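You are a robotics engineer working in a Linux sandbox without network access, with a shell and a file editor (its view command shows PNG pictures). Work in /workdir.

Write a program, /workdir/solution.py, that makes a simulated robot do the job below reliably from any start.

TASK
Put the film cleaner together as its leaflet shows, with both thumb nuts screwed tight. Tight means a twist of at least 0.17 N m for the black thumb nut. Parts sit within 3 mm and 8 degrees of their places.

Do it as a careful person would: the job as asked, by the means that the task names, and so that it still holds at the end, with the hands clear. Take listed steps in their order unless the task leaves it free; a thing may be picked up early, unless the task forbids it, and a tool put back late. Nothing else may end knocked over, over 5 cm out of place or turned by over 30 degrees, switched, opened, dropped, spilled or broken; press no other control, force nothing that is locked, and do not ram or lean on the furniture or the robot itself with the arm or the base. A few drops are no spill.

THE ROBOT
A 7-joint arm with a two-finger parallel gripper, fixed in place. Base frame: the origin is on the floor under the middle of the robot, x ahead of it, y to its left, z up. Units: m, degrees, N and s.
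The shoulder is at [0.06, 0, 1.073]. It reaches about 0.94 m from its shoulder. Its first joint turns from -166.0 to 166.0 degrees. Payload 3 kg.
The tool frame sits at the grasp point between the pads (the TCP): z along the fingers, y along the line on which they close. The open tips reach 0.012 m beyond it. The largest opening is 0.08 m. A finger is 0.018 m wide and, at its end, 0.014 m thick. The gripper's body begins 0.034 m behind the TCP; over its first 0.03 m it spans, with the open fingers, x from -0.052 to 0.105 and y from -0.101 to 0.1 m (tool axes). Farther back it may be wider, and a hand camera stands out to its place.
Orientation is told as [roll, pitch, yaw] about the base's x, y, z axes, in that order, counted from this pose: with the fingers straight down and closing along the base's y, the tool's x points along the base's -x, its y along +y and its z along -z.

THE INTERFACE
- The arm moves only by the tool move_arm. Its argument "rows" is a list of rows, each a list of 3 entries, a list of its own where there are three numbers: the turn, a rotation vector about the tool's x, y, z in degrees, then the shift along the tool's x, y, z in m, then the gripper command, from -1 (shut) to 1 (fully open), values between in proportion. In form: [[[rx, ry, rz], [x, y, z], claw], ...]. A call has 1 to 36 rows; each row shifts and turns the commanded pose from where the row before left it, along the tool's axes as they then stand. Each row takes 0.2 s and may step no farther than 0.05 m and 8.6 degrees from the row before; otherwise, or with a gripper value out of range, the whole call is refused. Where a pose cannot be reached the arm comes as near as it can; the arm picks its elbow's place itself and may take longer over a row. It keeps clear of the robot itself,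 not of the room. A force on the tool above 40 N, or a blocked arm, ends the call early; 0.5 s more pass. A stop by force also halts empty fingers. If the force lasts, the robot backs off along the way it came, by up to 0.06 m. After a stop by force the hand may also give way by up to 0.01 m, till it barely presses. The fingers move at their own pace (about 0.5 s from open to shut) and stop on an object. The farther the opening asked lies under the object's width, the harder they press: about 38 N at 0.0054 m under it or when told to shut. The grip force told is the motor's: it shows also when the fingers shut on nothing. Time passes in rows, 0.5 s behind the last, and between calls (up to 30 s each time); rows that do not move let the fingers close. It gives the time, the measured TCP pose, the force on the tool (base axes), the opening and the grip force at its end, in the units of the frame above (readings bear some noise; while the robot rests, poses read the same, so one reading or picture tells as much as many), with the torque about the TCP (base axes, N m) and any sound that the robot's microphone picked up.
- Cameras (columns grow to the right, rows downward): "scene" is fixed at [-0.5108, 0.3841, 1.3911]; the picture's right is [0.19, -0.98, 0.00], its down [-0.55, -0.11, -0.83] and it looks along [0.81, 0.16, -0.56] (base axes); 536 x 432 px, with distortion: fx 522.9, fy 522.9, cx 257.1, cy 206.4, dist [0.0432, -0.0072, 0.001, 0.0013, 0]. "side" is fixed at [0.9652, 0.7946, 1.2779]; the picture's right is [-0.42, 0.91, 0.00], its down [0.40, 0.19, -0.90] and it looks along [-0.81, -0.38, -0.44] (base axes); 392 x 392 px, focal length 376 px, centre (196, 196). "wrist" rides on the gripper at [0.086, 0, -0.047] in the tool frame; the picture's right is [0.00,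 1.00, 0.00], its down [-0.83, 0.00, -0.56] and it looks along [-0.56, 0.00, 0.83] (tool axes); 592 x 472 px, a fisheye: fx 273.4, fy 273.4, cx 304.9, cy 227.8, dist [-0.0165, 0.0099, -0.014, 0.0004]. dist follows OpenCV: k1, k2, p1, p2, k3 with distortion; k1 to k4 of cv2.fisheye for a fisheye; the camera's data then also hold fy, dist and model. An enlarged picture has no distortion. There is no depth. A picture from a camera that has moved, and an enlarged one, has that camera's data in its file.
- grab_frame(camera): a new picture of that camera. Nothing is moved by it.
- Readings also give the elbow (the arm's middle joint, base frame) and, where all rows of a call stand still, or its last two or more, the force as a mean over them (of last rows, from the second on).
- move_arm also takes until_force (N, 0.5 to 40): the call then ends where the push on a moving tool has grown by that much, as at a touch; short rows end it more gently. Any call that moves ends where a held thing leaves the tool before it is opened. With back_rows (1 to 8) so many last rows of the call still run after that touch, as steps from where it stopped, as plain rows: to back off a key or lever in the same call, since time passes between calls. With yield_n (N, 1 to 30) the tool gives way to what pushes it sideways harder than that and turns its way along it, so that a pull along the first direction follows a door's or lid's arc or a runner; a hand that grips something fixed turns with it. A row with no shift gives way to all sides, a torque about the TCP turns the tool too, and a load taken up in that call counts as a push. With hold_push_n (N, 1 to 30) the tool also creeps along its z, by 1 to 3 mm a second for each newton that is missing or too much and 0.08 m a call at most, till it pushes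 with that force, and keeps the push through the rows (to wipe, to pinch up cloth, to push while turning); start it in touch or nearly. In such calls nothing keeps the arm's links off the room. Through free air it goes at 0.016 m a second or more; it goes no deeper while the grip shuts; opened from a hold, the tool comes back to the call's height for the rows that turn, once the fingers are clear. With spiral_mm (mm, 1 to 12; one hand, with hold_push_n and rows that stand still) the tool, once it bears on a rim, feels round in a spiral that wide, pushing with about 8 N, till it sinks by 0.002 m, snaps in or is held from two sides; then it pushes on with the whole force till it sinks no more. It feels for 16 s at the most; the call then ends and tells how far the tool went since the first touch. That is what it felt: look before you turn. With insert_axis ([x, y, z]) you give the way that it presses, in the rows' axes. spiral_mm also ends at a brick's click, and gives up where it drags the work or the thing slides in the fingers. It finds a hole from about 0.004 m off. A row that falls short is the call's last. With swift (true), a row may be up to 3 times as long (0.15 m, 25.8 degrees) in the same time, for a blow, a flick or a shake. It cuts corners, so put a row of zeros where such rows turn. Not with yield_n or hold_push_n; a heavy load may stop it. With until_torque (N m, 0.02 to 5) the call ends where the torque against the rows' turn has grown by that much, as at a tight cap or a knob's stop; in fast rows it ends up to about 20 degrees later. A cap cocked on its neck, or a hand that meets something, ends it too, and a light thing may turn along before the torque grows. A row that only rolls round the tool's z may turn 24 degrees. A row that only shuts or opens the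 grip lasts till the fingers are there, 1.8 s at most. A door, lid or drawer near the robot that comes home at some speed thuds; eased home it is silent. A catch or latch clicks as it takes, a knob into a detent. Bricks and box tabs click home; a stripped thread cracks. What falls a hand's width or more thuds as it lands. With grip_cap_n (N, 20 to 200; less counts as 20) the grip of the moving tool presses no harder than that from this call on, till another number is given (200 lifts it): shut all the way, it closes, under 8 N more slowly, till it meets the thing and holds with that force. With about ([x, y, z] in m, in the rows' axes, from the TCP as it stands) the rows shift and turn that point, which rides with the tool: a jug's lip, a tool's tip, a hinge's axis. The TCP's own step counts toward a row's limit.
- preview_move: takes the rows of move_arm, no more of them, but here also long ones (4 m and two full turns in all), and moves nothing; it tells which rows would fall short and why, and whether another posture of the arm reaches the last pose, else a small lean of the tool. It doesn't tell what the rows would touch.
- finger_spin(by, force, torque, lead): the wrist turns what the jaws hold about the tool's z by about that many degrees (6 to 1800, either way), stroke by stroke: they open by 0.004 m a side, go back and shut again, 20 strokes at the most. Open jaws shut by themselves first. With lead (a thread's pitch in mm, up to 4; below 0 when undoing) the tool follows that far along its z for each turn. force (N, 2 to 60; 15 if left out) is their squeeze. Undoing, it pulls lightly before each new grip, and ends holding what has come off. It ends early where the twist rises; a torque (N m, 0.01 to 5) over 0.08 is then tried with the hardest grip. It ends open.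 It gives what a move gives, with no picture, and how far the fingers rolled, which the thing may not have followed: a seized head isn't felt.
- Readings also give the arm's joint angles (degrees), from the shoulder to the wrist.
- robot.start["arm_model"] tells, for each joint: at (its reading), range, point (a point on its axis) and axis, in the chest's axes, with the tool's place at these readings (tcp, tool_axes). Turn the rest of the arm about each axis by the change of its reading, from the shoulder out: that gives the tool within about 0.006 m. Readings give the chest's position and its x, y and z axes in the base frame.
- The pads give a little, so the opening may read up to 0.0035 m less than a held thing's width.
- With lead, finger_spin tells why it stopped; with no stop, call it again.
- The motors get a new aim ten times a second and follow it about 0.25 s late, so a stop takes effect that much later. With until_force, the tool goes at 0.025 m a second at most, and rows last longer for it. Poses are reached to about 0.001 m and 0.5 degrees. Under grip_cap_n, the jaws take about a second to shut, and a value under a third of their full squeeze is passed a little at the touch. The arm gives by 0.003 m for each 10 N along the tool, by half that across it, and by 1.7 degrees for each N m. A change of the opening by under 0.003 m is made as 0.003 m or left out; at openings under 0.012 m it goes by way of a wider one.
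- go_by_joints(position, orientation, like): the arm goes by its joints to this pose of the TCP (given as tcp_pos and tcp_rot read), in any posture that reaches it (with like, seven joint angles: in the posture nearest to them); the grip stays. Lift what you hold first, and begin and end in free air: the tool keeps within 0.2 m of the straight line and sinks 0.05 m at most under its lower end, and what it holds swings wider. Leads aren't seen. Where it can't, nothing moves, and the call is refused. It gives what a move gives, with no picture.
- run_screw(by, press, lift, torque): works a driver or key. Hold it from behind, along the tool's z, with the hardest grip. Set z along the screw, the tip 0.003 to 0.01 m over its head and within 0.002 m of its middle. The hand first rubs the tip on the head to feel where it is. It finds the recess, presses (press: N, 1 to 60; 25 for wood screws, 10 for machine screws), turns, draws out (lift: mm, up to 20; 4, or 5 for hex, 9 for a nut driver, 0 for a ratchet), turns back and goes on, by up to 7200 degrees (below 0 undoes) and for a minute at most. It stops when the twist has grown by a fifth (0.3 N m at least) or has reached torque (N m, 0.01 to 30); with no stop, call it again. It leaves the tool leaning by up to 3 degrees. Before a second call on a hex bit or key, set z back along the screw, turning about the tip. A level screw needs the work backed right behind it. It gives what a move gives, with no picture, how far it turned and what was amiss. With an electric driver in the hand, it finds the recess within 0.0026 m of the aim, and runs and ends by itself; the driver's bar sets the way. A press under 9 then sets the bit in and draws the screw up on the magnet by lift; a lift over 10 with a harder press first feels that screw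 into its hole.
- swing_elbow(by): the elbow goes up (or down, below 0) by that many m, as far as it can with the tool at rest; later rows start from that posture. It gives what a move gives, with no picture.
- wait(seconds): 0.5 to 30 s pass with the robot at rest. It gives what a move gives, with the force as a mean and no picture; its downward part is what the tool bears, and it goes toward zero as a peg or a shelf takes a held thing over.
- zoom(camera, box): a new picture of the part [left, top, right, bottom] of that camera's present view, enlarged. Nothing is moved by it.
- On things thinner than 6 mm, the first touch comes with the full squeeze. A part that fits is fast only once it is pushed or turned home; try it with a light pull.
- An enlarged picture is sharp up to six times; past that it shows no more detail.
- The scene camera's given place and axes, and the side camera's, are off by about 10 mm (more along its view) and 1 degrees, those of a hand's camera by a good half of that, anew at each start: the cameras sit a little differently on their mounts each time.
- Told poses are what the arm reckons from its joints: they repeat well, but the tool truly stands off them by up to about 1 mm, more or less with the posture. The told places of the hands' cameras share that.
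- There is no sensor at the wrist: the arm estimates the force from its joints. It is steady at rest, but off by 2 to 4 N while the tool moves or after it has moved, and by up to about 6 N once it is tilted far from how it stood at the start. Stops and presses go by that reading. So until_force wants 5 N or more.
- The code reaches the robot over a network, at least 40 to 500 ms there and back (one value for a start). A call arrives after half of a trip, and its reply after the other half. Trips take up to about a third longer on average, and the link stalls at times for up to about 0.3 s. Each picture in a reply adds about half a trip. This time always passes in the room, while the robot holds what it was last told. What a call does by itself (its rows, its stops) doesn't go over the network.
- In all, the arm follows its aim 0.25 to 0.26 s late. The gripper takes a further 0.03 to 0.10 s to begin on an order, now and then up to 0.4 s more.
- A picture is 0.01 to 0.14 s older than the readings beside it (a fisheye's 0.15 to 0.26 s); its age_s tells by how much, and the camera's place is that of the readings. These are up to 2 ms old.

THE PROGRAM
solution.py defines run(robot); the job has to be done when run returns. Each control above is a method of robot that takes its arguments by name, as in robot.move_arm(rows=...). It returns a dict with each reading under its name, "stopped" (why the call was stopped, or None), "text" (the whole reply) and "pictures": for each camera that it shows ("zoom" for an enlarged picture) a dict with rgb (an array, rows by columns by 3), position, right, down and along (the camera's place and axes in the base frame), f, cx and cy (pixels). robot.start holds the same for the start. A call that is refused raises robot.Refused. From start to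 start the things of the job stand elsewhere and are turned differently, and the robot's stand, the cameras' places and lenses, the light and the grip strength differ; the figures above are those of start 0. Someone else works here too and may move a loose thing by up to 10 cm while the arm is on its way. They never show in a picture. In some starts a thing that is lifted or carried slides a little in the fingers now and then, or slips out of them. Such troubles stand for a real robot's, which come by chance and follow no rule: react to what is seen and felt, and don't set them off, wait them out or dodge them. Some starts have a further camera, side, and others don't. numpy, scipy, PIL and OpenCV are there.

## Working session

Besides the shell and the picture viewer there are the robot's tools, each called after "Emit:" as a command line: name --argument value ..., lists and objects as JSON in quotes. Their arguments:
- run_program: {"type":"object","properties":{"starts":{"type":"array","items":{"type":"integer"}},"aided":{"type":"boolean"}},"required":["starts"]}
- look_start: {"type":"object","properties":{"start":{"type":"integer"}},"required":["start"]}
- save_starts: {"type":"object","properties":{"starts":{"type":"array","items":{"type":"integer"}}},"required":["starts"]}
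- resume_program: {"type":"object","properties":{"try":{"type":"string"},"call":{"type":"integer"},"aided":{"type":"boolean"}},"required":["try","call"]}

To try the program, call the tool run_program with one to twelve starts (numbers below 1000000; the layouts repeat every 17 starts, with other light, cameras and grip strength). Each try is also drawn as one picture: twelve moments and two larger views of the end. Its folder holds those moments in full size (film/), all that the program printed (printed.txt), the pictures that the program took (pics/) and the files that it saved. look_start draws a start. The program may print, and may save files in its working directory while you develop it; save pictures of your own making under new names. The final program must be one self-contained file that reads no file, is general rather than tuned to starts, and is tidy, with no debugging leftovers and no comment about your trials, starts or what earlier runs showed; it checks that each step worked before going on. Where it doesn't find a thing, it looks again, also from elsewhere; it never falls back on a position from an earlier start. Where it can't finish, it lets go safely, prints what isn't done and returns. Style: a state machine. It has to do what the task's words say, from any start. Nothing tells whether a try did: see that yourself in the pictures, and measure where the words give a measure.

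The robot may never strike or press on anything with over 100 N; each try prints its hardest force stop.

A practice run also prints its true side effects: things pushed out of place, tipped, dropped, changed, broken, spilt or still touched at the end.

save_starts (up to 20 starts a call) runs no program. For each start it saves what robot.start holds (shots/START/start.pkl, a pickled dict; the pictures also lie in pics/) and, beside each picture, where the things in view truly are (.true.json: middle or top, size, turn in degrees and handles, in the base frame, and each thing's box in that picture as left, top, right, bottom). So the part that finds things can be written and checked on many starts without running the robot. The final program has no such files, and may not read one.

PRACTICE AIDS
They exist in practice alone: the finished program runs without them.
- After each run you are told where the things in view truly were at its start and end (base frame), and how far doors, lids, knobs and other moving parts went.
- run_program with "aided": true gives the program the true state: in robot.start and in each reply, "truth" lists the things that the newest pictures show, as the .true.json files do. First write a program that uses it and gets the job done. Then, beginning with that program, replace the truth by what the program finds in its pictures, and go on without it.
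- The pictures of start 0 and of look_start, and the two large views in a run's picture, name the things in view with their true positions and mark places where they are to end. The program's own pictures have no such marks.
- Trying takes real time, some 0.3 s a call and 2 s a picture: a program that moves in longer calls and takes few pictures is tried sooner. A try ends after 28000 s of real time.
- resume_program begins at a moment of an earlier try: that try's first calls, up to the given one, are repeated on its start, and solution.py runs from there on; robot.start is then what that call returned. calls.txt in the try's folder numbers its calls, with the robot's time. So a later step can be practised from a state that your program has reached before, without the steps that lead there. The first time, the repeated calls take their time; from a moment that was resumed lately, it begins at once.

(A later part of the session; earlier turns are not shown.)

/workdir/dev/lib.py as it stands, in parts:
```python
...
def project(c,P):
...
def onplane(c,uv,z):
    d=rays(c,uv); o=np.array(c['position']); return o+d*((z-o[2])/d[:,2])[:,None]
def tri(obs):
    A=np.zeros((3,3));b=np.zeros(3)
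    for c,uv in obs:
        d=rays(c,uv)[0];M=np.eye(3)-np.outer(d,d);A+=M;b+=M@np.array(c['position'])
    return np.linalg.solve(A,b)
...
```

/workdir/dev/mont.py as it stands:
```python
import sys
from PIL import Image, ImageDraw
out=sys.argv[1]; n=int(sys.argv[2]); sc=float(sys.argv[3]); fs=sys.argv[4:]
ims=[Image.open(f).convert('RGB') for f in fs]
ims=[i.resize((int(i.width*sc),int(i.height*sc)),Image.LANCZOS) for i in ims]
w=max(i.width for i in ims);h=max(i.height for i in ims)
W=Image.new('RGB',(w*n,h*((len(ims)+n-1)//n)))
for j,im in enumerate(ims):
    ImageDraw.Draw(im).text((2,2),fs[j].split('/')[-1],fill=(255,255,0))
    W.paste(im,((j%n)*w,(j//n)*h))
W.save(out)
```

```bash
cd /workdir; cat runs/005_start0/printed.txt | cut -c1-200; python3 dev/mont.py pics/a.png 3 1 $(ls runs/005_start0/pics/*zoom.png)
```

```text
go [0.3  0.42 1.05] [ 0.  0. 60.] -> [0.3002, 0.4197, 1.0501] [-0.1, 0.1, 59.9] [0.3, 1.2, -1.3] 0.08 None []
go [0.33 0.42 0.9 ] [ 0.  0. 90.] -> [0.3296, 0.4199, 0.9004] [-0.1, -0.2, 90.2] [-0.3, 1.1, 0.2] 0.08 None []
raw [[0, 0, 0], [0, 0, 0], 1] 1 [0.3295, 0.42, 0.9007] [-0.2, -0.2, 90.2] [-0.3, 1.2, 0.2] 0.08 4.8
raw [[0, 0, 0], [0, 0, 0], 1] 1 [0.3295, 0.42, 0.9008] [-0.2, -0.2, 90.1] [-0.3, 1.2, 0.2] 0.08 5.5
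raw [[0, 0, 0], [0, 0, 0], 1] 1 [0.3295, 0.42, 0.9007] [-0.2, -0.2, 90.1] [-0.5, 1.1, 0.2] 0.08 6.3
raw [[0, 0, 0], [0.0003, 0, 0], 1] 1 [0.3295, 0.42, 0.9007] [-0.2, -0.2, 90.1] [-0.4, 1.4, 0.2] 0.08 7.0
raw [[0, 0, 0], [0.0003, 0, 0], 1] 1 [0.3295, 0.42, 0.9007] [-0.2, -0.2, 90.1] [-0.6, 1.1, 0.3] 0.08 7.8
raw [[0, 0, 0], [0.0003, 0, 0], 1] 1 [0.3295, 0.42, 0.9007] [-0.2, -0.2, 90.1] [-0.4, 1.2, 0.2] 0.08 8.5
raw [[0, 0, 0], [0.0003, 0, 0], 1] 1 [0.3298, 0.419, 0.9008] [-0.2, -0.2, 90.1] [-0.2, 1.2, 0.0] 0.08 9.3
raw [[0, 0, 0], [0.0003, 0, 0], 1] 1 [0.3298, 0.4191, 0.9008] [-0.2, -0.2, 90.1] [-0.2, 1.2, 0.1] 0.08 10.1
raw [[0, 0, 0], [-0.0003, 0, 0], 1] 1 [0.3298, 0.4191, 0.9008] [-0.2, -0.2, 90.1] [-0.2, 1.3, 0.1] 0.08 10.8
raw [[0, 0, 0], [-0.0003, 0, 0], 1] 1 [0.3298, 0.4191, 0.9008] [-0.2, -0.2, 90.1] [-0.3, 1.3, 0.1] 0.08 11.6
raw [[0, 0, 0], [-0.0003, 0, 0], 1] 1 [0.3297, 0.4201, 0.9008] [-0.2, -0.2, 90.2] [-0.3, 0.6, -0.1] 0.08 12.4
raw [[0, 0, 0], [-0.0003, 0, 0], 1] 1 [0.3298, 0.42, 0.9007] [-0.2, -0.2, 90.1] [-0.5, 0.8, -0.2] 0.08 13.1
raw [[0, 0, 0], [-0.0003, 0, 0], 1] 1 [0.3298, 0.42, 0.9007] [-0.2, -0.2, 90.1] [-0.5, 0.8, -0.3] 0.08 13.9
raw [[0, 0, 0], [0, 0.0003, 0], 1] 1 [0.3298, 0.42, 0.9007] [-0.2, -0.2, 90.1] [-0.6, 0.7, -0.3] 0.08 14.6
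raw [[0, 0, 0], [0, 0.0003, 0], 1] 1 [0.3298, 0.42, 0.9007] [-0.2, -0.2, 90.1] [-0.5, 0.8, -0.3] 0.08 15.4
raw [[0, 0, 0], [0, 0.0003, 0], 1] 1 [0.3298, 0.42, 0.9007] [-0.2, -0.2, 90.1] [-0.4, 0.8, -0.2] 0.08 16.1
raw [[0, 0, 0], [0, 0, 0.0003], 1] 1 [0.3298, 0.42, 0.9007] [-0.2, -0.2, 90.1] [-0.5, 0.7, -0.4] 0.08 16.9
raw [[0, 0, 0], [0, 0, 0.0003], 1] 1 [0.3293, 0.4211, 0.8997] [-0.2, -0.2, 90.2] [-0.3, 0.3, -0.5] 0.08 17.8
raw [[0, 0, 0], [0, 0, 0.0003], 1] 1 [0.3294, 0.421, 0.8996] [-0.2, -0.2, 90.1] [-0.3, 0.4, -0.5] 0.08 18.6
raw [[0.2, 0, 0], [0, 0, 0], 1] 1 [0.3294, 0.421, 0.8996] [-0.2, -0.2, 90.1] [-0.3, 0.3, -0.5] 0.08 19.3
raw [[0.2, 0, 0], [0, 0, 0], 1] 1 [0.3294, 0.421, 0.8996] [-0.2, -0.2, 90.1] [-0.2, 0.5, -0.5] 0.08 20.1
raw [[0.2, 0, 0], [0, 0, 0], 1] 1 [0.3292, 0.421, 0.8996] [-0.7, -0.3, 90.1] [0.0, 0.2, -0.3] 0.08 20.8
go [0.33 0.42 0.9 ] [ 0.  0. 90.] -> [0.3295, 0.4197, 0.9] [0.1, 0.3, 90.2] [-0.5, 1.1, -0.6] 0.08 None []
go [0.33 0.42 0.9 ] [ 0.  0. 90.] -> [0.3309, 0.4199, 0.8999] [0.2, -0.2, 89.7] [-0.8, 1.1, -1.1] 0.08 None []
go [0.33 0.42 0.9 ] [ 0.  0. 90.] -> [0.3294, 0.4197, 0.8997] [-0.3, -0.3, 90.2] [0.5, 1.0, -1.0] 0.08 None []
go [0.33 0.42 0.9 ] [ 0.  0. 90.] -> [0.3298, 0.4201, 0.9001] [0.1, 0.3, 89.7] [0.0, 0.7, -1.6] 0.08 None []
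grip 1 0.08 0.2 [0.1, 0.8, -1.6]
0.08
grip 0 0.04 0.1 [-0.1, 0.7, -1.5]
0.04
grip -0.5 0.0201 0.1 [0.0, 0.7, -1.4]
0.0201
grip -1 0.0 29.1 [0.1, 0.8, -1.6]
0.0
grip 1 0.08 0.0 [0.1, 0.7, -1.4]
go [0.411 0.763 0.9  ] [ 0.  0. 11.] -> [0.402, 0.7297, 0.8998] [-0.2, 0.0, 18.7] [-0.7, 1.2, -0.1] 0.08 None []
go [0.411 0.763 0.9  ] [  0.   0. 101.] -> [0.4019, 0.7301, 0.9] [-0.1, 0.0, 25.6] [-2.3, 0.0, -0.6] 0.08 None []
grip 0 0.04 0.1 [-2.3, 0.1, -0.7]
go [0.411 0.763 0.8  ] [  0.   0. 101.] -> [0.4016, 0.7307, 0.8903] [-0.1, 0.0, 32.4] [-0.7, 2.0, 0.4] 0.04 None []
go [0.411 0.763 0.767] [  0.   0. 101.] -> [0.402, 0.7313, 0.8815] [0.0, -0.1, 37.8] [-0.5, 2.3, -1.3] 0.04 None []
grip -1 0.0 22.1 [-0.4, 2.3, -1.4]
go [0.411 0.763 0.85 ] [  0.   0. 101.] -> [0.4014, 0.7326, 0.8779] [0.1, -0.2, 44.4] [-1.6, 1.2, -1.3] 0.0 None []
go [0.35 0.6  1.05] [  0.   0. 101.] -> [0.3501, 0.5999, 1.0503] [0.1, 0.1, 101.1] [-0.5, 1.1, -2.8] 0.0 None []
go [0.1  0.5  1.15] [  0.   0. 130.] -> [0.0993, 0.4996, 1.1491] [-0.4, -0.2, 130.0] [1.3, 1.7, -1.5] 0.0 None []
go [0.   0.5  1.15] [103.  -39.3  81.7] -> [0.0004, 0.5009, 1.1495] [102.7, -39.0, 82.0] [0.6, 3.2, -0.1] 0.0 None []
go [0.   0.5  1.15] [132.4 -31.8  64.3] -> [0.0009, 0.4998, 1.1498] [133.0, -32.0, 63.5] [1.0, 0.1, -1.0] 0.0 None []
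```

View /workdir/pics/a.png

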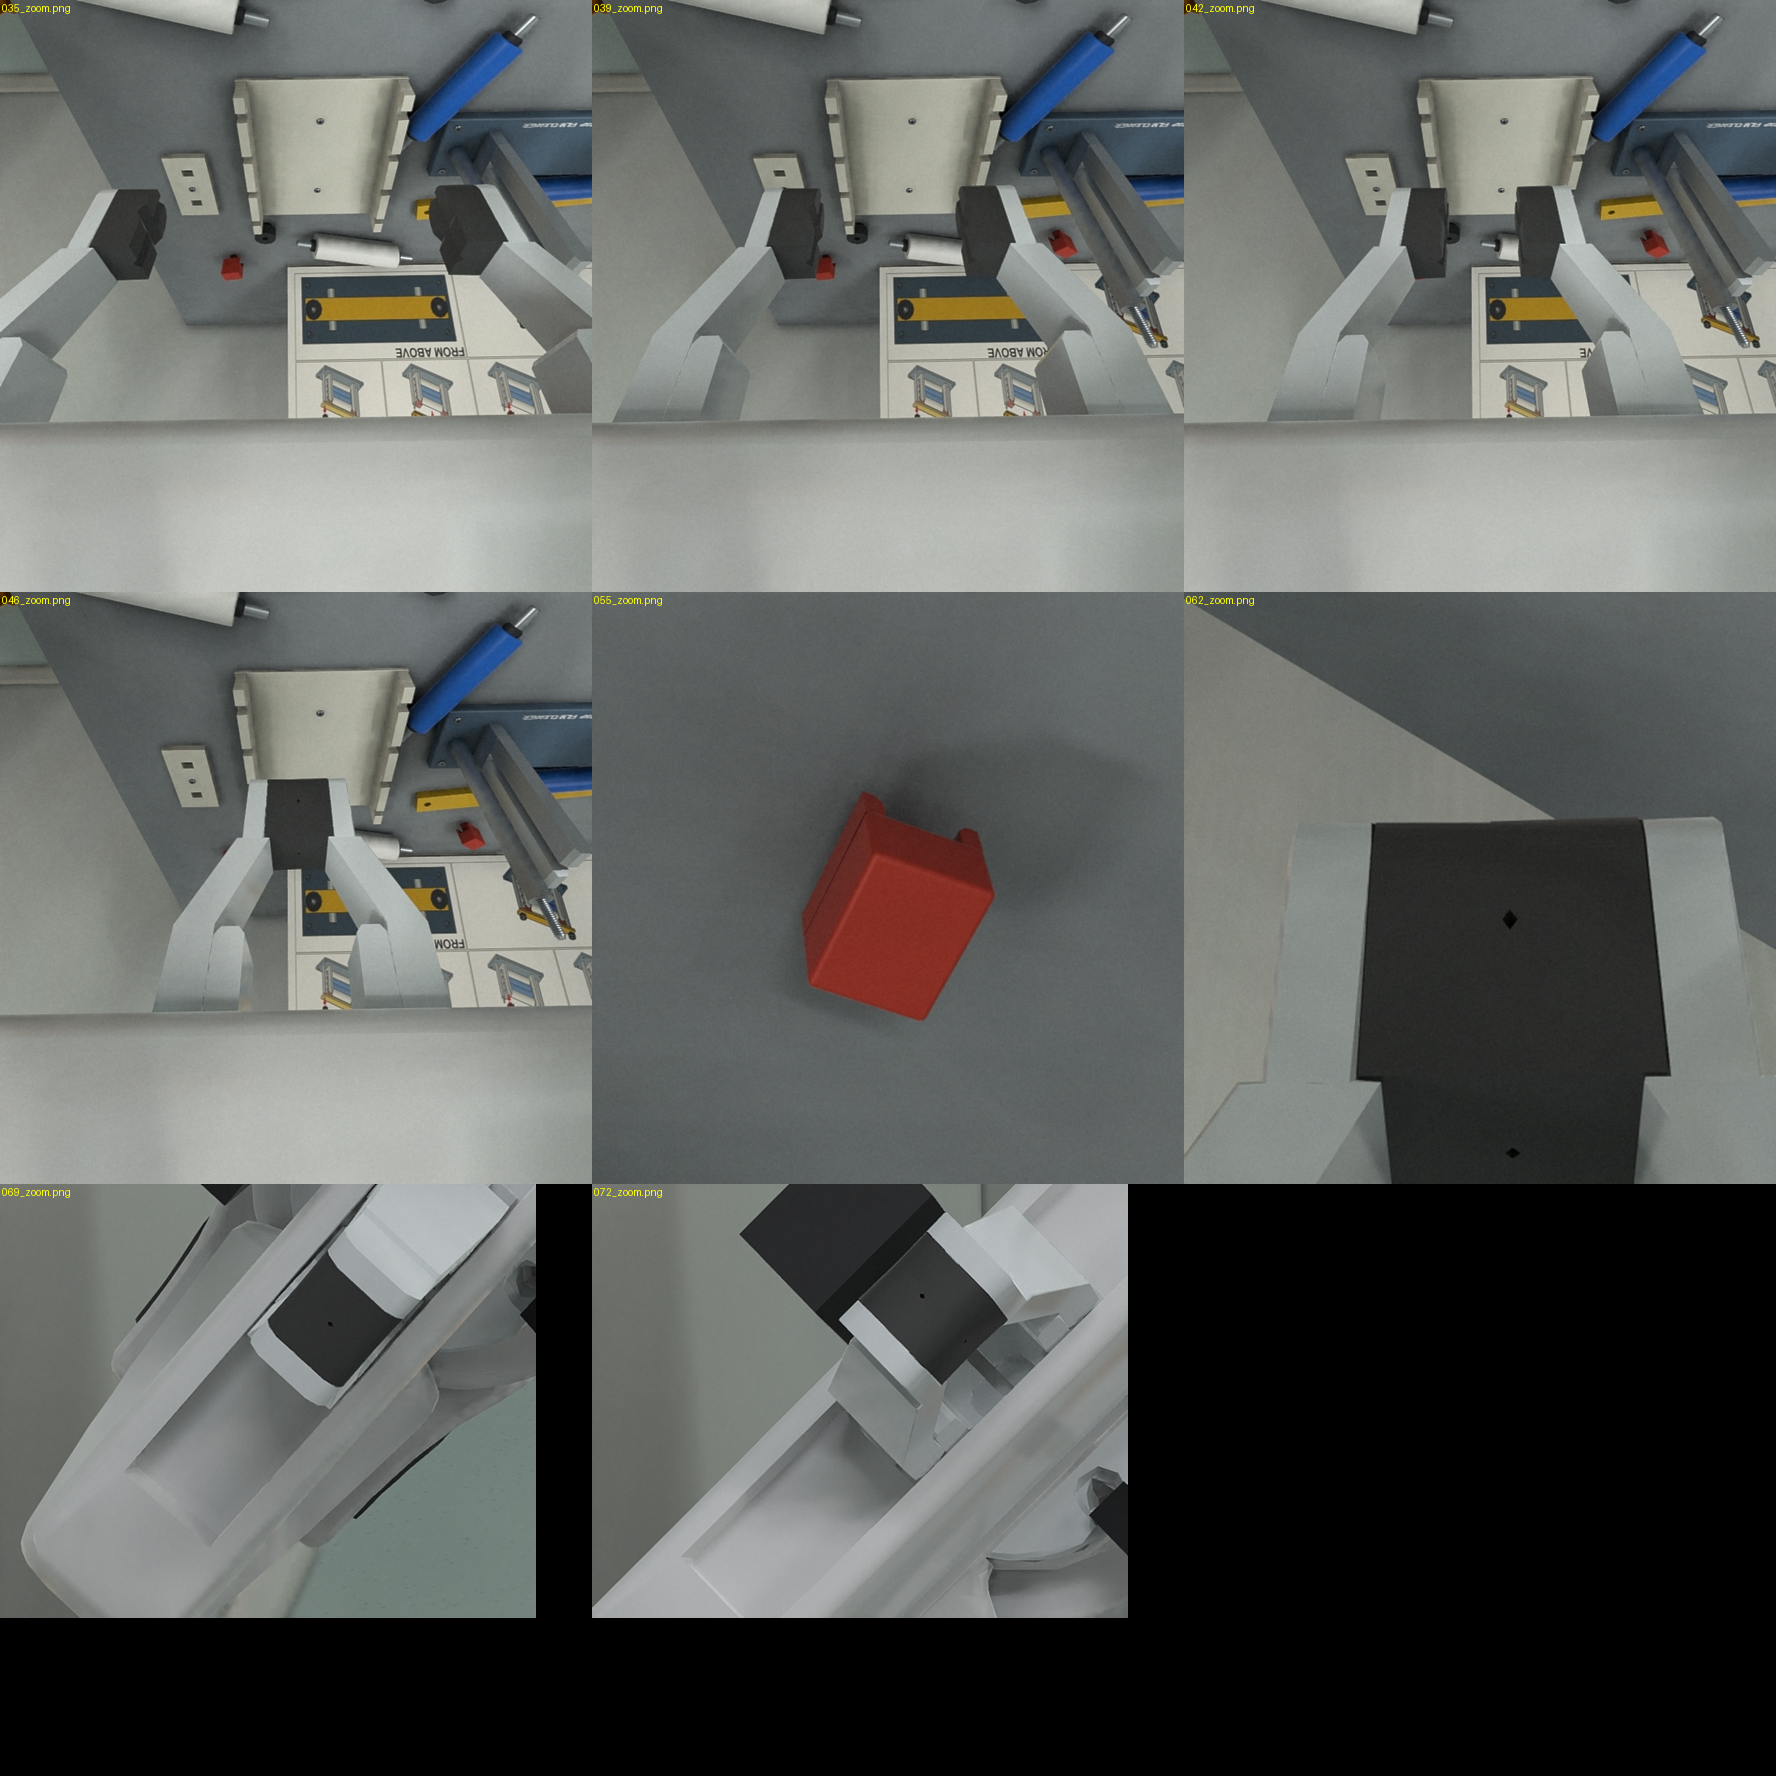

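```bash
cd /workdir
cat > dev/ba0.py <<'EOF'
import sys,json; sys.path.insert(0,'/workdir/dev')
from lib import *
from scipy.optimize import least_squares
C={k:json.load(open(f'/workdir/runs/004_start0/pics/{k}_zoom.json')) for k in ('017','018','022','029','028','041')}
off={'017':(0,0),'018':(592,0),'022':(1184,0),'029':(0,592),'028':(592,592),'041':(1184,592)}
# params: fx,fy,yaw, xs, ztip, zpil, xin, xout, ztop, zch, yout, yin, zbase, xscr, yscr, zslot
names='fx fy yaw xs ztip zpil xin xout ztop zch yout yin zbase xscr yscr zslot'.split()
x0=[.11,.55,0,.088,.885,.865,.056,.066,.85,.848,.024,.0045,.75,.094,.028,.77]
obs=[('017',(507,497),'-xs,0,ztip'),('017',(436,418),'-xs,0,zpil'),('017',(231,28),'-xscr,-yscr,zbase+.001'),
('017',(242,241),'-xin,-yout,zch'),('017',(302,241),'-xout,-yout,zch'),('017',(85,45),'-xin,-yout,zbase'),('017',(200,374),'-xin,yin,zch'),('017',(254,374),'-xout,yin,zch'),
('017',(83,170),'-xin,yin,zslot'),('017',(89,140),'-xin,-yin,zslot'),('017',(216,393),'-xin-.002,yin+.002,ztop'),
('018',(843,508),'xs,0,ztip'),('018',(893,428),'xs,0,zpil'),('018',(1037,39),'xscr,-yscr,zbase+.001'),('018',(1024,253),'xout,-yout,zch'),('018',(1081,253),'xin,-yout,zch'),('018',(1058,385),'xout,yin,zch'),('018',(1111,384),'xin,yin,zch'),
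('029',(368,1072),'xs,0,ztip'),('029',(222,772),'xin,-yout,zch'),('029',(502,770),'xin,yout,zch'),('029',(336,772),'xin,-yin,zch'),('029',(386,771),'xin,yin,zch'),
('028',(797,693),'-xscr,-yscr,zbase+.001'),('028',(1094,692),'-xscr,yscr,zbase+.001'),('028',(943,897),'-xout,-yin,zch'),('028',(1020,897),'-xout,yin,zch'),('028',(943,993),'-xin,-yin,zch'),('028',(1016,993),'-xin,yin,zch'),('028',(773,899),'-xout,-yout,zch'),('028',(925,865),'-xout,-yin,zslot'),('028',(970,865),'-xout,yin,zslot'),('028',(1038,920),'-xout+.002,yin+.002,ztop'),
('041',(1322,641),'-xscr,-yscr,zbase+.001'),('041',(1762,968),'-xs,0,ztip'),('041',(1678,909),'-xs,0,zpil'),('041',(1215,763),'-xin,-yout,zbase'),('041',(1243,735),'-xout,-yout,zbase'),('041',(1410,862),'-xout,-yout,zch'),('041',(1440,1006),'-xin,yin,zch'),('041',(1491,971),'-xout,yin,zch'),
('022',(1391,298),'-xin,yin,zch'),('022',(1432,298),'-xout,yin,zch'),('022',(1456,229),'-xout,-yout,zch')]
def cam(c,d):
    R=np.array([c['right'],c['down'],c['along']]).T
    c=dict(c); c['position']=np.array(c['position'])+R@d[:3]; R=R@Rot.from_rotvec(d[3:]).as_matrix()
    c['right'],c['down'],c['along']=R.T; return c
def res(x):
    e=dict(zip(names,x)); r=[]
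    for k,uv,ex in obs:
        P=Rot.from_euler('z',e['yaw']).apply(eval(ex,{},e))+[e['fx'],e['fy'],0]
        r+=list(project(cam(C[k],x[-6:]),P)[0]-(np.array(uv)-off[k]))
    return np.r_[r,(e['zbase']-.75)*1e4]
s=least_squares(res,x0+[0]*6,loss='soft_l1',x_scale=.001)
print(dict(zip(names,s.x.round(4).tolist())),s.x[-6:].round(4)); print(res(s.x)[:-1].reshape(-1,2).round(0).T)
EOF
python3 dev/ba0.py
```

```text
{'fx': 0.0983, 'fy': 0.5608, 'yaw': 0.0047, 'xs': 0.0881, 'ztip': 0.8869, 'zpil': 0.8696, 'xin': 0.0569, 'xout': 0.0668, 'ztop': 0.8555, 'zch': 0.8526, 'yout': 0.0238, 'yin': 0.0043, 'zbase': 0.75, 'xscr': 0.0939, 'yscr': 0.0281, 'zslot': 0.7671} [-0.0007 -0.0016  0.0022 -0.0073  0.0062  0.0068]
[[-3. -1.  0.  1.  1.  0.  1.  1.  1.  0. -1. -2. -0.  0. -1.  2. -0.  0.
  -1.  0. -1.  0.  1.  1.  1.  1. -0. -1. -2.  0. -1. -1.  1.  0. 14. -1.
  -1.  1.  1. -1. -1. -2. -1.  3.]
 [-0. -0. -1.  0.  0. -1.  0.  0.  0. -0.  0.  3.  3. -0. -0. -1.  0.  1.
  -5. -0. -0. -1. -0.  0. -0.  1.  1. -0. -1. -0.  1.  1. -0.  1. -6.  1.
  -0.  1. -0. -1. -0.  2.  1. -6.]]
```

```bash
cd /workdir; cat > dev/map0.py <<'EOF'
import sys,json; sys.path.insert(0,'/workdir/dev')
from lib import *
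def rect(c,img,x0,x1,y0,y1,z,s=0.001):
    X,Y=np.meshgrid(np.arange(x0,x1,s),np.arange(y1,y0,-s))
    uv=project(c,np.stack([X.ravel(),Y.ravel(),np.full(X.size,z)],1)).astype(np.float32).reshape(*X.shape,2)
    o=cv2.remap(img,uv[...,0],uv[...,1],cv2.INTER_LINEAR)
    for x in np.arange(np.ceil(x0*10)/10,x1,.1):
        u=int((x-x0)/s); cv2.line(o,(u,0),(u,o.shape[0]),(0,255,255),1); cv2.putText(o,'%.1f'%x,(u,12),0,.4,(0,0,255))
    for y in np.arange(np.ceil(y0*10)/10,y1,.1):
        v=int((y1-y)/s); cv2.line(o,(0,v),(o.shape[1],v),(0,255,255),1); cv2.putText(o,'%.1f'%y,(0,v),0,.4,(0,0,255))
    return o
if __name__=='__main__':
    o=[]
    for f in ('runs/003_start0/pics/003_wrist','shots/0/pics/000_wrist'):
        o.append(rect(json.load(open(f+'.json')),cv2.imread(f+'.png'),-.3,.8,.2,1.1,.74,.0014))
    cv2.imwrite('pics/a.png',np.hstack(o))
    for i in range(17):
        s=pickle.load(open(f'shots/{i}/start.pkl','rb')); c=s['pictures']['scene']; d=s['pictures']['side']
        print(i,onplane(c,[c['cx'],c['cy']],.74)[0][:2].round(2),onplane(d,[d['cx'],d['cy']],.74)[0][:2].round(2),np.round(s['tcp_pos'][:2],2))
    s=pickle.load(open('shots/0/start.pkl','rb'))['pictures']
    print('crate',tri([(s['scene'],(292,66)),(s['wrist'],(425,352))]),tri([(s['scene'],(495,113)),(s['wrist'],(193,303))]), onplane(s['scene'],[432,377],0),onplane(s['wrist'],[262,139],0))
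EOF
python3 dev/map0.py
```

```text
0 [0.43 0.56] [-0.02  0.34] [0.4  0.27]
1 [0.24 0.44] [0.85 0.24] [0.41 0.08]
2 [ 0.25 -0.78] [-0.12 -0.92] [ 0.09 -0.38]
3 [0.41 0.66] [0.51 0.47] [-0.22  0.52]
4 [0.11 0.61] [-0.15  0.47] [-0.09  0.48]
5 [0.64 0.41] [0.88 0.3 ] [0.4  0.07]
6 [0.39 0.74] [0.86 0.91] [0.17 0.34]
7 [0.42 0.6 ] [0.87 0.49] [0.42 0.22]
8 [0.49 0.22] [ 1.06 -0.15] [ 0.46 -0.09]
9 [0.39 0.42] [0.81 0.39] [0.31 0.45]
10 [0.18 0.54] [0.9 0.7] [0.23 0.42]
11 [0.  0.5] [0.38 0.34] [0.02 0.41]
12 [0.02 0.61] [0.57 0.8 ] [0.4  0.33]
13 [0.73 0.17] [1.48 0.02] [0.39 0.13]
14 [0.36 0.55] [0.66 0.75] [0.39 0.4 ]
15 [0.22 0.53] [0.78 0.76] [0.27 0.49]
16 [0.11 0.48] [-0.05  0.35] [0.11 0.37]
crate [0.82349744 0.53926043 0.90575649] [0.62522779 0.09043447 0.90990489] [[0.66022336 0.04307984 0.        ]] [[0.63429198 0.08766319 0.        ]]
```

View /workdir/pics/a.png

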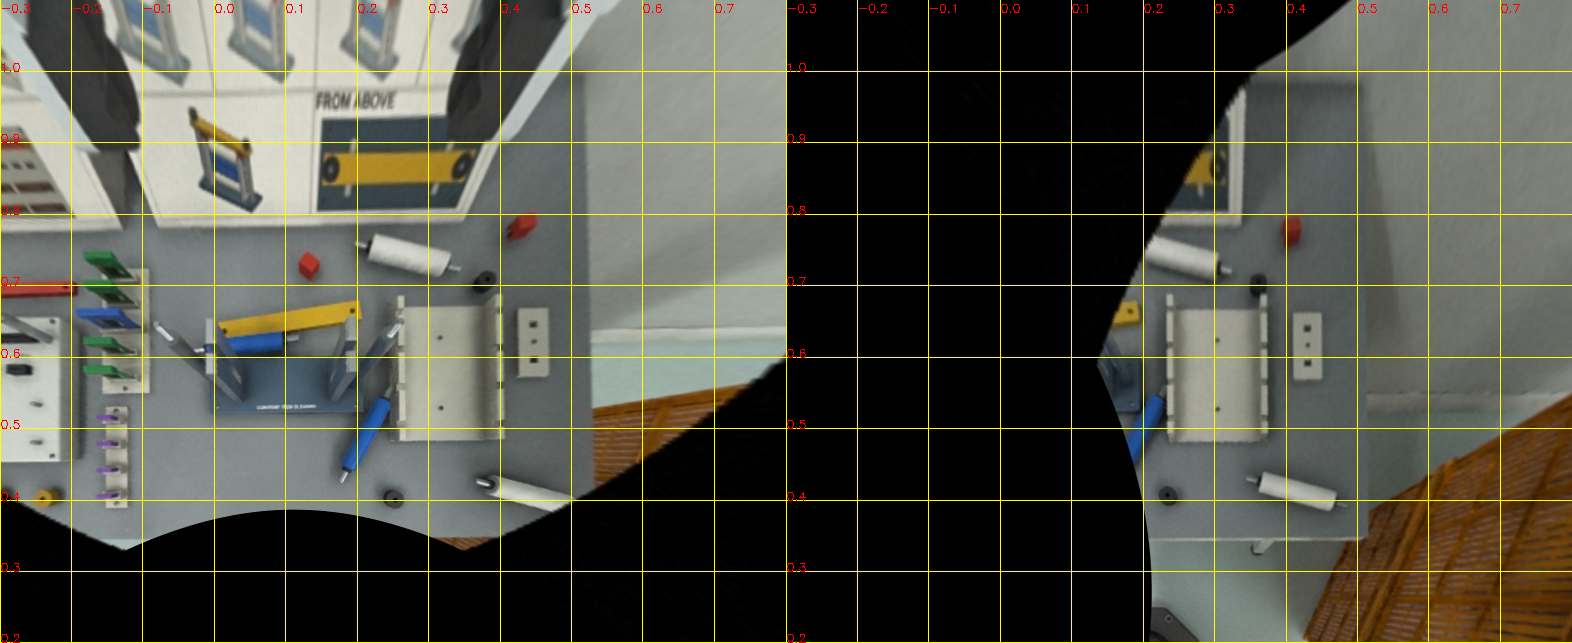

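```bash
mkdir -p /workdir/src; cd /workdir; cat > src/a_geom.py <<'EOF'
"""Assembles the film cleaner: four rolls, two pressure blocks, the bridge and two thumb nuts.

Everything is found with the cameras. Shapes are matched to picture edges, grasps are planned
against a model of the hand and the bench, and a state machine checks every step.
Lengths are in metres, angles in degrees, poses are 4 x 4 matrices.
"""
import itertools

import cv2
import numpy as np
from scipy.spatial import ConvexHull
from scipy.spatial.transform import Rotation

X, Y, Z = np.eye(3)
FINGERS_DOWN = np.diag([-1.0, 1.0, -1.0, 1.0])


# ---------------------------------------------------------------- poses

def shift(x=0.0, y=0.0, z=0.0):
    pose = np.eye(4)
    pose[:3, 3] = x, y, z
    return pose


def turn(axis, degrees):
    pose = np.eye(4)
    pose[:3, :3] = cv2.Rodrigues(np.radians(degrees) * np.asarray(axis, float))[0]
    return pose


def twist(six):
    """The pose of a shift and a rotation vector (radians)."""
    pose = shift(*six[:3])
    pose[:3, :3] = cv2.Rodrigues(np.asarray(six[3:], float))[0]
    return pose


def inverse(pose):
    back = np.eye(4)
    back[:3, :3] = pose[:3, :3].T
    back[:3, 3] = -pose[:3, :3].T @ pose[:3, 3]
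    return back


def apply(pose, points):
    return np.asarray(points, float) @ pose[:3, :3].T + pose[:3, 3]


def unit(vectors):
    vectors = np.asarray(vectors, float)
    return vectors / (np.linalg.norm(vectors, axis=-1, keepdims=True) + 1e-12)


def rotation_between(a, b):
    """The rotation vector (degrees, in a's axes) that turns pose a into pose b."""
    return np.degrees(Rotation.from_matrix(a[:3, :3].T @ b[:3, :3]).as_rotvec())


def distance(a, b):
    return float(np.linalg.norm(a[:3, 3] - b[:3, 3]))


def heading(vector):
    return float(np.degrees(np.arctan2(vector[1], vector[0])))


def wrapped(degrees, period=360.0):
    return (degrees + period / 2) % period - period / 2


def upright(position, yaw):
    return shift(*position) @ turn(Z, yaw)


def downward(position, yaw):
    return upright(position, yaw) @ FINGERS_DOWN


# ---------------------------------------------------------------- shapes

class Solid:
    """A convex body with its face planes and its edges."""

    def __init__(self, corners, drawn=True):
        self.corners = np.asarray(corners, float)
        self.drawn = drawn
        hull = ConvexHull(self.corners)
        _, first, face = np.unique(hull.equations.round(5) + 0.0, axis=0,
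                                   return_index=True, return_inverse=True)
        self.planes = hull.equations[first]
        self.triangles = self.corners[hull.simplices]
        self.edges = []
        for i, neighbours in enumerate(hull.neighbors):
            for k, j in enumerate(neighbours):
                a, b = self.planes[face[i]], self.planes[face[j]]
                if i < j and a[:3] @ b[:3] < 0.9999:
                    self.edges.append((*np.delete(self.triangles[i], k, axis=0), a, b))


def box(xs, ys, zs, drawn=True):
    return Solid(list(itertools.product(xs, ys, zs)), drawn)


def ring(radius, height, sides, centre=(0.0, 0.0), phase=0.0):
    angles = np.radians(phase) + np.arange(sides) * 2 * np.pi / sides
    return np.c_[centre[0] + radius * np.cos(angles), centre[1] + radius * np.sin(angles),
                 np.full(sides, height)]


def post(profile, centre=(0.0, 0.0), sides=24, drawn=True):
    """A round body about z from (radius, height) pairs."""
    return Solid(np.vstack([ring(r, z, sides, centre) for r, z in profile]), drawn)


def rod(radius, xs, sides=32):
    """A cylinder along x."""
    return Solid(np.vstack([ring(radius, x, sides) for x in xs])[:, [2, 0, 1]])


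class Shape:
    """Several solids, with points along their edges and all over their skin."""

    def __init__(self, solids, spacing=0.002):
        self.solids = solids
        self.corners = np.vstack([s.corners for s in solids])
        self.planes = np.vstack([s.planes for s in solids])
        self.first_plane = np.cumsum([0] + [len(s.planes) for s in solids[:-1]])
        rows = []
        for solid in solids:
            for a, b, left, right in solid.edges if solid.drawn else []:
                count = max(1, round(np.linalg.norm(b - a) / spacing))
                rows += [np.r_[a + (b - a) * (k + 0.5) / count, unit(b - a), left, right]
                         for k in range(count)]
        rows = np.reshape(rows, (-1, 14))
        self.points, self.tangents, self.left, self.right = np.split(rows, [3, 6, 10], axis=1)
        self.sharp = np.sum(self.left[:, :3] * self.right[:, :3], axis=1) < 0.84
        self._skin = None

    @property
    def skin(self):
        if self._skin is None:
            points = []
            for a, b, c in np.vstack([s.triangles for s in self.solids]):
                n = int(max(np.linalg.norm(b - a), np.linalg.norm(c - a), np.linalg.norm(c - b))
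                        / 0.002) + 1
                i, j = np.triu_indices(n + 1)
                points.append(a + np.outer(i / n, b - a) + np.outer(1 - j / n, c - a))
            points = np.vstack(points)
            self._skin = points[np.unique(np.round(points / 0.003), axis=0, return_index=True)[1]]
        return self._skin

    def hides(self, eye, points, swell=-0.0002):
        """Which points the shape hides from the eye (all in the shape's frame)."""
        at_eye = self.planes[:, :3] @ eye + self.planes[:, 3] - swell
        slope = (points - eye) @ self.planes[:, :3].T
        slope[np.abs(slope) < 1e-12] = 1e-12
        crossing = -at_eye / slope
        enter = np.maximum.reduceat(np.where(slope < 0, crossing, 0.0), self.first_plane, axis=1)
        leave = np.minimum.reduceat(np.where(slope > 0, crossing, 1.0), self.first_plane, axis=1)
        return np.any(np.maximum(enter, 0.0) < np.minimum(leave, 1.0), axis=1)

    def depth(self, points):
        """How far the points lie outside the shape (a lower bound; below zero inside)."""
        heights = points @ self.planes[:, :3].T + self.planes[:, 3]
        return np.maximum.reduceat(heights, self.first_plane, axis=1).min(axis=1)

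    def outline(self, eye):
        """Edge points seen from the eye, their tangents, and the outward normal on the rim."""
        left = self.left[:, :3] @ eye + self.left[:, 3] > 0
        right = self.right[:, :3] @ eye + self.right[:, 3] > 0
        rim = left ^ right
        seen = np.flatnonzero(rim | (self.sharp & left))
        seen = seen[~self.hides(eye, self.points[seen])]
        outward = unit(self.left[seen, :3] + self.right[seen, :3]) * rim[seen, None]
        return self.points[seen], self.tangents[seen], outward

EOF
cat > src/c_view.py <<'EOF'

# ---------------------------------------------------------------- pictures

class View:
    """One picture. Its camera sits at carrier @ mount; a hand camera's mount is calibrated."""

    def __init__(self, picture, mount=None, told_mount=None, gap=0.0, white=None):
        self.f, self.centre = picture["f"], np.array([picture["cx"], picture["cy"]]) - 0.5
        self.lens, self.dist = picture.get("model"), picture.get("dist")
        told = np.eye(4)
        told[:3] = np.c_[picture["right"], picture["down"], picture["along"], picture["position"]]
        told[:3, :3] = Rotation.from_matrix(told[:3, :3]).as_matrix()
        self.on_hand = mount is not None
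        self.mount = mount if self.on_hand else np.eye(4)
        self.carrier = told @ inverse(told_mount) if self.on_hand else told
        self.gap = gap
        self.rgb = cv2.GaussianBlur(picture["rgb"].astype(np.float32), (0, 0), 0.8)
        self.size = np.array(self.rgb.shape[1::-1])
        self.log = np.log(self.rgb + 8)
        tint = self.log - self.log.mean(axis=2, keepdims=True)
        grey = (np.abs(tint).max(axis=2) < 0.2) & (self.rgb.min(axis=2) > 30)
        self.white = np.median(tint[grey], axis=0) if white is None else white
        self.log -= self.white

    @property
    def pose(self):
        return self.carrier @ self.mount

    @property
    def eye(self):
        return self.pose[:3, 3]

    def pixels(self, local):
        """Where points given in the camera's axes appear."""
        x, y, z = np.moveaxis(local, -1, 0)
        if self.lens == "fisheye":
            radius = np.hypot(x, y) + 1e-12
            angle = np.arctan2(radius, z)
            scale = angle * np.polyval([*self.dist[::-1], 1], angle ** 2) / radius
            scale = np.where(angle < 1.1, scale, 1e3)
            return np.stack([x * scale, y * scale], -1) * self.f + self.centre
        x, y = x / np.maximum(z, 1e-6), y / np.maximum(z, 1e-6)
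        if self.lens is not None:
            k1, k2, p1, p2, k3 = self.dist
            r2 = np.minimum(x * x + y * y, 1.0)
            scale = np.polyval([k3, k2, k1, 1], r2)
            x, y = (x * scale + 2 * p1 * x * y + p2 * (r2 + 2 * x * x),
                    y * scale + 2 * p2 * x * y + p1 * (r2 + 2 * y * y))
        return np.clip(np.stack([x, y], -1) * self.f + self.centre, -1e4, 1e4)

    def project(self, points):
        return self.pixels(apply(inverse(self.pose), points))

    def covers(self, pixels, margin=2):
        return np.all((pixels > margin) & (pixels < self.size - 1 - margin), axis=-1)

    def sample(self, image, pixels):
        """Values of an image at a table of pixels."""
        return cv2.remap(image, pixels.astype(np.float32), None, cv2.INTER_LINEAR,
                         borderMode=cv2.BORDER_REPLICATE)

EOF
cat > dev/t_frame0.py <<'EOF'
import sys,pickle
exec(open('/workdir/src/a_geom.py').read()+open('/workdir/src/c_view.py').read())
def band(v,a,b,c,d): return np.clip(np.minimum((v-a)/(b-a),(d-v)/(d-c)),0,1)
def cands(v):
    s=.004; g=np.arange(-.9,.9,s); XX,YY=np.meshgrid(g,g)
    uv=v.project(np.stack([XX,YY,np.full_like(XX,.75)],-1))
    L=v.sample(v.log,uv); ok=v.covers(uv)
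    f=(band(L[...,2]-L[...,0],.1,.25,.6,.85)*band(L[...,1]-L[...,0],.03,.1,.4,.6)*ok).astype(np.float32)
    k=np.arange(-36,37)*s; KX,KY=np.meshgrid(k,k); best=np.zeros_like(f); ang=best.copy()
    for a in range(0,180,6):
        c,sn=np.cos(np.radians(a)),np.sin(np.radians(a)); d=np.maximum(np.abs(KX*c+KY*sn)-.104,np.abs(-KX*sn+KY*c)-.038)
        i=d<0; o=(d>.002)&(d<.025); K=(i/i.sum()-o/o.sum()).astype(np.float32)
        r=cv2.filter2D(f,-1,K); ang[r>best]=a; best=np.maximum(best,r)
    out=[]
    for _ in range(2):
        j=np.unravel_index(best.argmax(),best.shape); out.append((round(float(best[j]),2),round(XX[j],3),round(YY[j],3),int(ang[j])))
        best[np.hypot(XX-XX[j],YY-YY[j])<.1]=0
    return out
for i in range(17):
    s=pickle.load(open(f'/workdir/shots/{i}/start.pkl','rb'))
    print(i,*[(k,*[tuple(map(float,c)) for c in cands(View(p))]) for k,p in s['pictures'].items()])
EOF
python3 dev/t_frame0.py
```

```text
0 ('scene', (0.54, 0.112, 0.54, 0.0), (0.41, 0.212, 0.54, 0.0)) ('wrist', (0.31, 0.58, -0.476, 90.0), (0.21, 0.196, 0.512, 96.0)) ('side', (0.55, -0.112, -0.504, 6.0), (0.48, 0.116, 0.568, 168.0))
1 ('scene', (0.65, 0.3, 0.456, 0.0), (0.31, 0.2, 0.456, 0.0)) ('wrist', (0.78, 0.3, 0.46, 0.0), (0.43, 0.804, -0.62, 102.0)) ('side', (0.5, 0.268, 0.476, 6.0), (0.22, 0.14, 0.488, 162.0))
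2 ('scene', (0.73, 0.372, -0.428, 48.0), (0.29, 0.304, -0.504, 48.0)) ('wrist', (0.77, 0.32, -0.464, 42.0), (0.3, 0.392, -0.392, 48.0)) ('side', (0.46, 0.336, -0.468, 42.0), (0.29, 0.408, -0.396, 48.0))
3 ('scene', (0.48, 0.12, 0.468, 0.0), (0.31, 0.02, 0.468, 0.0)) ('wrist', (0.35, 0.088, 0.464, 0.0), (0.29, -0.012, 0.464, 0.0)) ('side', (0.32, 0.072, 0.468, 0.0), (0.3, -0.028, 0.468, 0.0))
4 ('scene', (0.62, 0.22, 0.476, 0.0), (0.45, -0.584, 0.372, 96.0)) ('wrist', (0.61, 0.604, -0.56, 162.0), (0.41, 0.196, 0.46, 0.0)) ('side', (0.38, 0.22, 0.48, 162.0), (0.22, 0.124, 0.508, 174.0))
5 ('scene', (0.7, 0.244, 0.544, 138.0), (0.31, 0.32, 0.476, 138.0)) ('wrist', (0.4, 0.264, 0.52, 144.0), (0.23, 0.584, 0.716, 138.0)) ('side', (0.65, 0.204, 0.54, 132.0), (0.36, 0.28, 0.472, 144.0))
6 ('scene', (0.7, 0.108, 0.588, 0.0), (0.43, 0.208, 0.604, 18.0)) ('wrist', (0.71, 0.1, 0.608, 0.0), (0.42, 0.556, -0.412, 96.0)) ('side', (0.63, 0.064, 0.604, 0.0), (0.33, 0.164, 0.608, 18.0))
7 ('scene', (0.81, 0.152, 0.488, 0.0), (0.32, 0.252, 0.488, 0.0)) ('wrist', (0.24, 0.144, 0.508, 0.0), (0.24, 0.244, 0.508, 0.0)) ('side', (0.42, 0.14, 0.504, 0.0), (0.28, 0.04, 0.504, 0.0))
8 ('scene', (0.53, 0.5, 0.212, 132.0), (0.28, 0.428, 0.284, 138.0)) ('wrist', (0.77, 0.5, 0.204, 132.0), (0.29, 0.568, 0.128, 132.0)) ('side', (0.67, 0.48, 0.236, 132.0), (0.29, 0.548, 0.16, 132.0))
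9 ('scene', (0.58, 0.34, 0.444, 138.0), (0.41, 0.268, 0.516, 138.0)) ('wrist', (0.51, 0.328, 0.468, 138.0), (0.3, 0.256, 0.54, 138.0)) ('side', (0.45, 0.308, 0.496, 138.0), (0.25, 0.372, 0.416, 126.0))
10 ('scene', (0.49, 0.156, 0.564, 0.0), (0.36, -0.656, 0.412, 102.0)) ('wrist', (0.62, 0.148, 0.556, 0.0), (0.41, 0.608, -0.444, 90.0)) ('side', (0.47, 0.124, 0.548, 0.0), (0.4, 0.408, 0.884, 0.0))
11 ('scene', (0.58, 0.064, 0.444, 0.0), (0.29, -0.036, 0.44, 0.0)) ('wrist', (0.75, 0.056, 0.464, 0.0), (0.45, 0.54, -0.64, 96.0)) ('side', (0.47, 0.032, 0.468, 0.0), (0.24, 0.128, 0.496, 18.0))
12 ('scene', (0.62, 0.064, 0.616, 0.0), (0.31, -0.036, 0.616, 0.0)) ('wrist', (0.19, 0.268, 0.896, 0.0), (0.16, 0.512, -0.408, 90.0)) ('side', (0.73, 0.044, 0.6, 0.0), (0.34, 0.144, 0.6, 0.0))
13 ('scene', (0.71, 0.468, 0.324, 138.0), (0.38, 0.544, 0.256, 138.0)) ('wrist', (0.77, 0.468, 0.324, 132.0), (0.3, 0.4, 0.4, 132.0)) ('side', (0.69, 0.444, 0.344, 138.0), (0.32, 0.52, 0.276, 138.0))
14 ('scene', (0.66, 0.112, 0.552, 0.0), (0.37, 0.212, 0.552, 0.0)) ('wrist', (0.2, 0.592, -0.456, 132.0), (0.17, 0.292, 0.892, 90.0)) ('side', (0.65, 0.08, 0.556, 0.0), (0.29, 0.18, 0.56, 6.0))
15 ('scene', (0.65, 0.104, 0.548, 0.0), (0.35, 0.004, 0.552, 0.0)) ('wrist', (0.46, 0.104, 0.564, 0.0), (0.38, 0.592, -0.52, 96.0)) ('side', (0.67, 0.084, 0.54, 0.0), (0.31, 0.184, 0.536, 0.0))
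16 ('scene', (0.66, 0.108, 0.504, 0.0), (0.34, 0.008, 0.504, 0.0)) ('wrist', (0.82, 0.1, 0.508, 0.0), (0.41, 0.552, -0.476, 90.0)) ('side', (0.42, 0.112, 0.512, 0.0), (0.2, 0.02, 0.552, 156.0))
```

```bash
cd /workdir; cat > src/e_arm.py <<'EOF'

# ---------------------------------------------------------------- the arm

class Setback(Exception):
    """A step did not work; the state machine decides what to do about it."""


class Arm:
    """Moves in base-frame poses, and keeps track of what was commanded."""

    def __init__(self, robot):
        self.robot = robot
        self.reading = robot.start
        self.aim = self.pose
        self.claw = 1.0
        model = robot.start["arm_model"]
        chest = shift(*robot.start["chest position"])
        chest[:3, :3] = np.transpose(robot.start["chest axes"])
        self.joint_points = apply(chest, model["point"])
        self.joint_axes = unit(np.array(model["axis"]) @ chest[:3, :3].T)
        self.rest_angles = np.array(model["at"])
        self.limits = np.array(model["range"])
        self.rest_pose = self.pose
        self.shoulder = self.joint_points[0]

    @property
    def pose(self):
        pose = shift(*self.reading["tcp_pos"])
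        pose[:3, :3] = Rotation.from_euler("xyz", self.reading["tcp_rot"], degrees=True).as_matrix()
        return pose @ FINGERS_DOWN

    @property
    def gap(self):
        return self.reading["finger_gap"]

    @property
    def force(self):
        return np.array(self.reading["wrist_force"])

    def forward(self, angles):
        """The tool's pose at these joint angles, and its Jacobian."""
        chain, points, axes = np.eye(4), [], []
        for point, axis, angle in zip(self.joint_points, self.joint_axes, angles - self.rest_angles):
            points.append(apply(chain, point))
            axes.append(chain[:3, :3] @ axis)
            chain = chain @ shift(*point) @ turn(axis, angle) @ shift(*-point)
        tool = chain @ self.rest_pose
        return tool, np.c_[np.cross(axes, tool[:3, 3] - points), axes].T

    def split(self, pose):
        """A pose's lean (a rotation vector) and its yaw, unwrapped as the last joint has it."""
        axis = np.cross(-Z, pose[:3, 2])
        lean = unit(axis) * np.arccos(np.clip(-pose[2, 2], -1, 1))
        yaw = heading(-(twist([0, 0, 0, *-lean]) @ pose)[:3, 0])
        middle = heading(pose[:3, 3] - self.shoulder) - self.limits[6].mean()
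        return lean, middle + wrapped(yaw - middle)

    def posture(self, pose):
        """Joint angles for a pose with the elbow up, or None if it is not well within reach."""
        bearing = heading(pose[:3, 3] - self.shoulder)
        angles = np.array([bearing, 25.0, 0.0, 105.0, 0.0, 50.0, bearing - self.split(pose)[1]])
        for _ in range(25):
            tool, jacobian = self.forward(angles)
            error = np.r_[pose[:3, 3] - tool[:3, 3],
                          tool[:3, :3] @ np.radians(rotation_between(tool, pose))]
            if np.abs(error).max() < 5e-4:
                room = np.minimum(angles - self.limits[:, 0], self.limits[:, 1] - angles)
                return angles if np.all(room > [5, 5, 5, 36, 15, 8, 14]) else None
            jacobian[:, 2] = 0.0
            step = np.linalg.solve(jacobian.T @ jacobian + 2e-5 * np.eye(7), jacobian.T @ error)
            angles = angles + np.degrees(step) / max(1.0, np.abs(step).max() / 0.5)
        return None

    def between(self, start, end, stride=0.04):
        """Poses from start to end, no more than one row apart."""
        (lean0, yaw0), (lean1, yaw1) = self.split(start), self.split(end)
        angle = np.hypot(np.degrees(np.linalg.norm(lean1 - lean0)), yaw1 - yaw0)
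        if np.linalg.norm(rotation_between(start, end)) < 3.0:
            yaw1, angle = yaw0 + wrapped(yaw1 - yaw0), 0.0
        count = int(max(distance(start, end) / stride, angle / 7.0)) + 1
        return [twist([*(start[:3, 3] * (1 - s) + end[:3, 3] * s), *(lean0 * (1 - s) + lean1 * s)])
                @ downward(np.zeros(3), yaw0 * (1 - s) + yaw1 * s)
                for s in np.arange(1, count + 1) / count]

    def send(self, rows, **options):
        self.reading = self.robot.move_arm(rows=rows, **options)
        return self.reading["stopped"]

    def still(self, count=1):
        return [[[0.0, 0.0, 0.0], [0.0, 0.0, 0.0], self.claw]] * count

    def follow(self, goals, stride=0.04, rest=1, **options):
        """Goes through the goals in straight lines. Returns why it stopped early, if it did."""
        poses = [self.aim]
        for goal in goals:
            poses += self.between(poses[-1], goal, stride)
        rows = [[rotation_between(a, b).tolist(), (inverse(a) @ b)[:3, 3].tolist(), self.claw]
                for a, b in zip(poses, poses[1:])] + self.still(rest)
        for first in range(0, len(rows), 36):
            stopped = self.send(rows[first:first + 36], **options)
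            self.aim = poses[min(first + 36, len(poses) - 1)]
            if stopped or distance(self.aim, self.pose) > 0.012:
                self.aim = self.pose
                return stopped or "fell short"
        return None

    def go(self, *goals, stride=0.04, **options):
        stopped = self.follow(goals, stride, **options)
        if stopped:
            raise Setback(f"the arm stopped: {stopped}")

    def open_to(self, gap):
        self.claw = float(np.clip(gap / 0.04 - 1, -1, 1))
        self.send(self.still())

    def shut(self, force):
        self.claw = -1.0
        self.send(self.still(), grip_cap_n=force)
        self.send(self.still())

EOF
cat > solution.py <<'EOF'
import pickle
exec(open('/workdir/src/a_geom.py').read()+open('/workdir/src/c_view.py').read()+open('/workdir/src/e_arm.py').read())
src=open('/workdir/dev/t_frame0.py').read(); exec(src[src.index('def band'):src.index('for i in range(17)')])
def run(robot):
    a=Arm(robot); D=[]
    _,x,y,yaw=cands(View(robot.start['pictures']['scene']))[0]
    B=upright([x,y,0.74],yaw)
    if B[:3,1]@(B[:3,3]-a.shoulder)<0: B=B@turn(Z,180)
    errs=[]
    def go(T):
        if a.posture(T) is None: print('no posture')
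        a.go(T); errs.append(np.r_[(a.pose-T)[:3,3]*1000,rotation_between(T,a.pose)])
    def grab(tag,box=None):
        r=robot.grab_frame(camera='wrist') if box is None else robot.zoom(camera='wrist',box=box)
        D.append(dict(tag=tag,pic=list(r['pictures'].values())[0],gap=a.gap,reading={k:v for k,v in a.reading.items() if k not in('pictures','text')},truth=r.get('truth')))
    T=B@downward([0.0,-0.06,0.30],90)@turn(Y,20)
    go(T); grab('s0'); grab('s0z',[130,0,480,350])
    a.open_to(0.0); a.send(a.still()); grab('f0',[215,270,395,450])
    a.open_to(0.04); a.send(a.still()); grab('f1',[175,200,435,460])
    a.open_to(0.08)
    go(B@downward([0.28,-0.08,0.30],90)@turn(Y,20)); grab('s1'); grab('s1z',[130,0,480,350])
    go(B@downward([0.15,0.10,0.28],90)@turn(Y,20)); grab('s2')
    for i,yw in enumerate((180,90,0)):
        go(B@upright([0,0,0],yw)@downward([-0.03 if yw!=90 else 0.0,0,0.22],0)); grab('c%d'%i); grab('c%dz'%i,[145,0,465,320])
    print(np.round(errs,1).tolist())
    pickle.dump(dict(B=B,D=D,start=robot.start),open('data.pkl','wb'))
EOF
```

```text
(no output)
```

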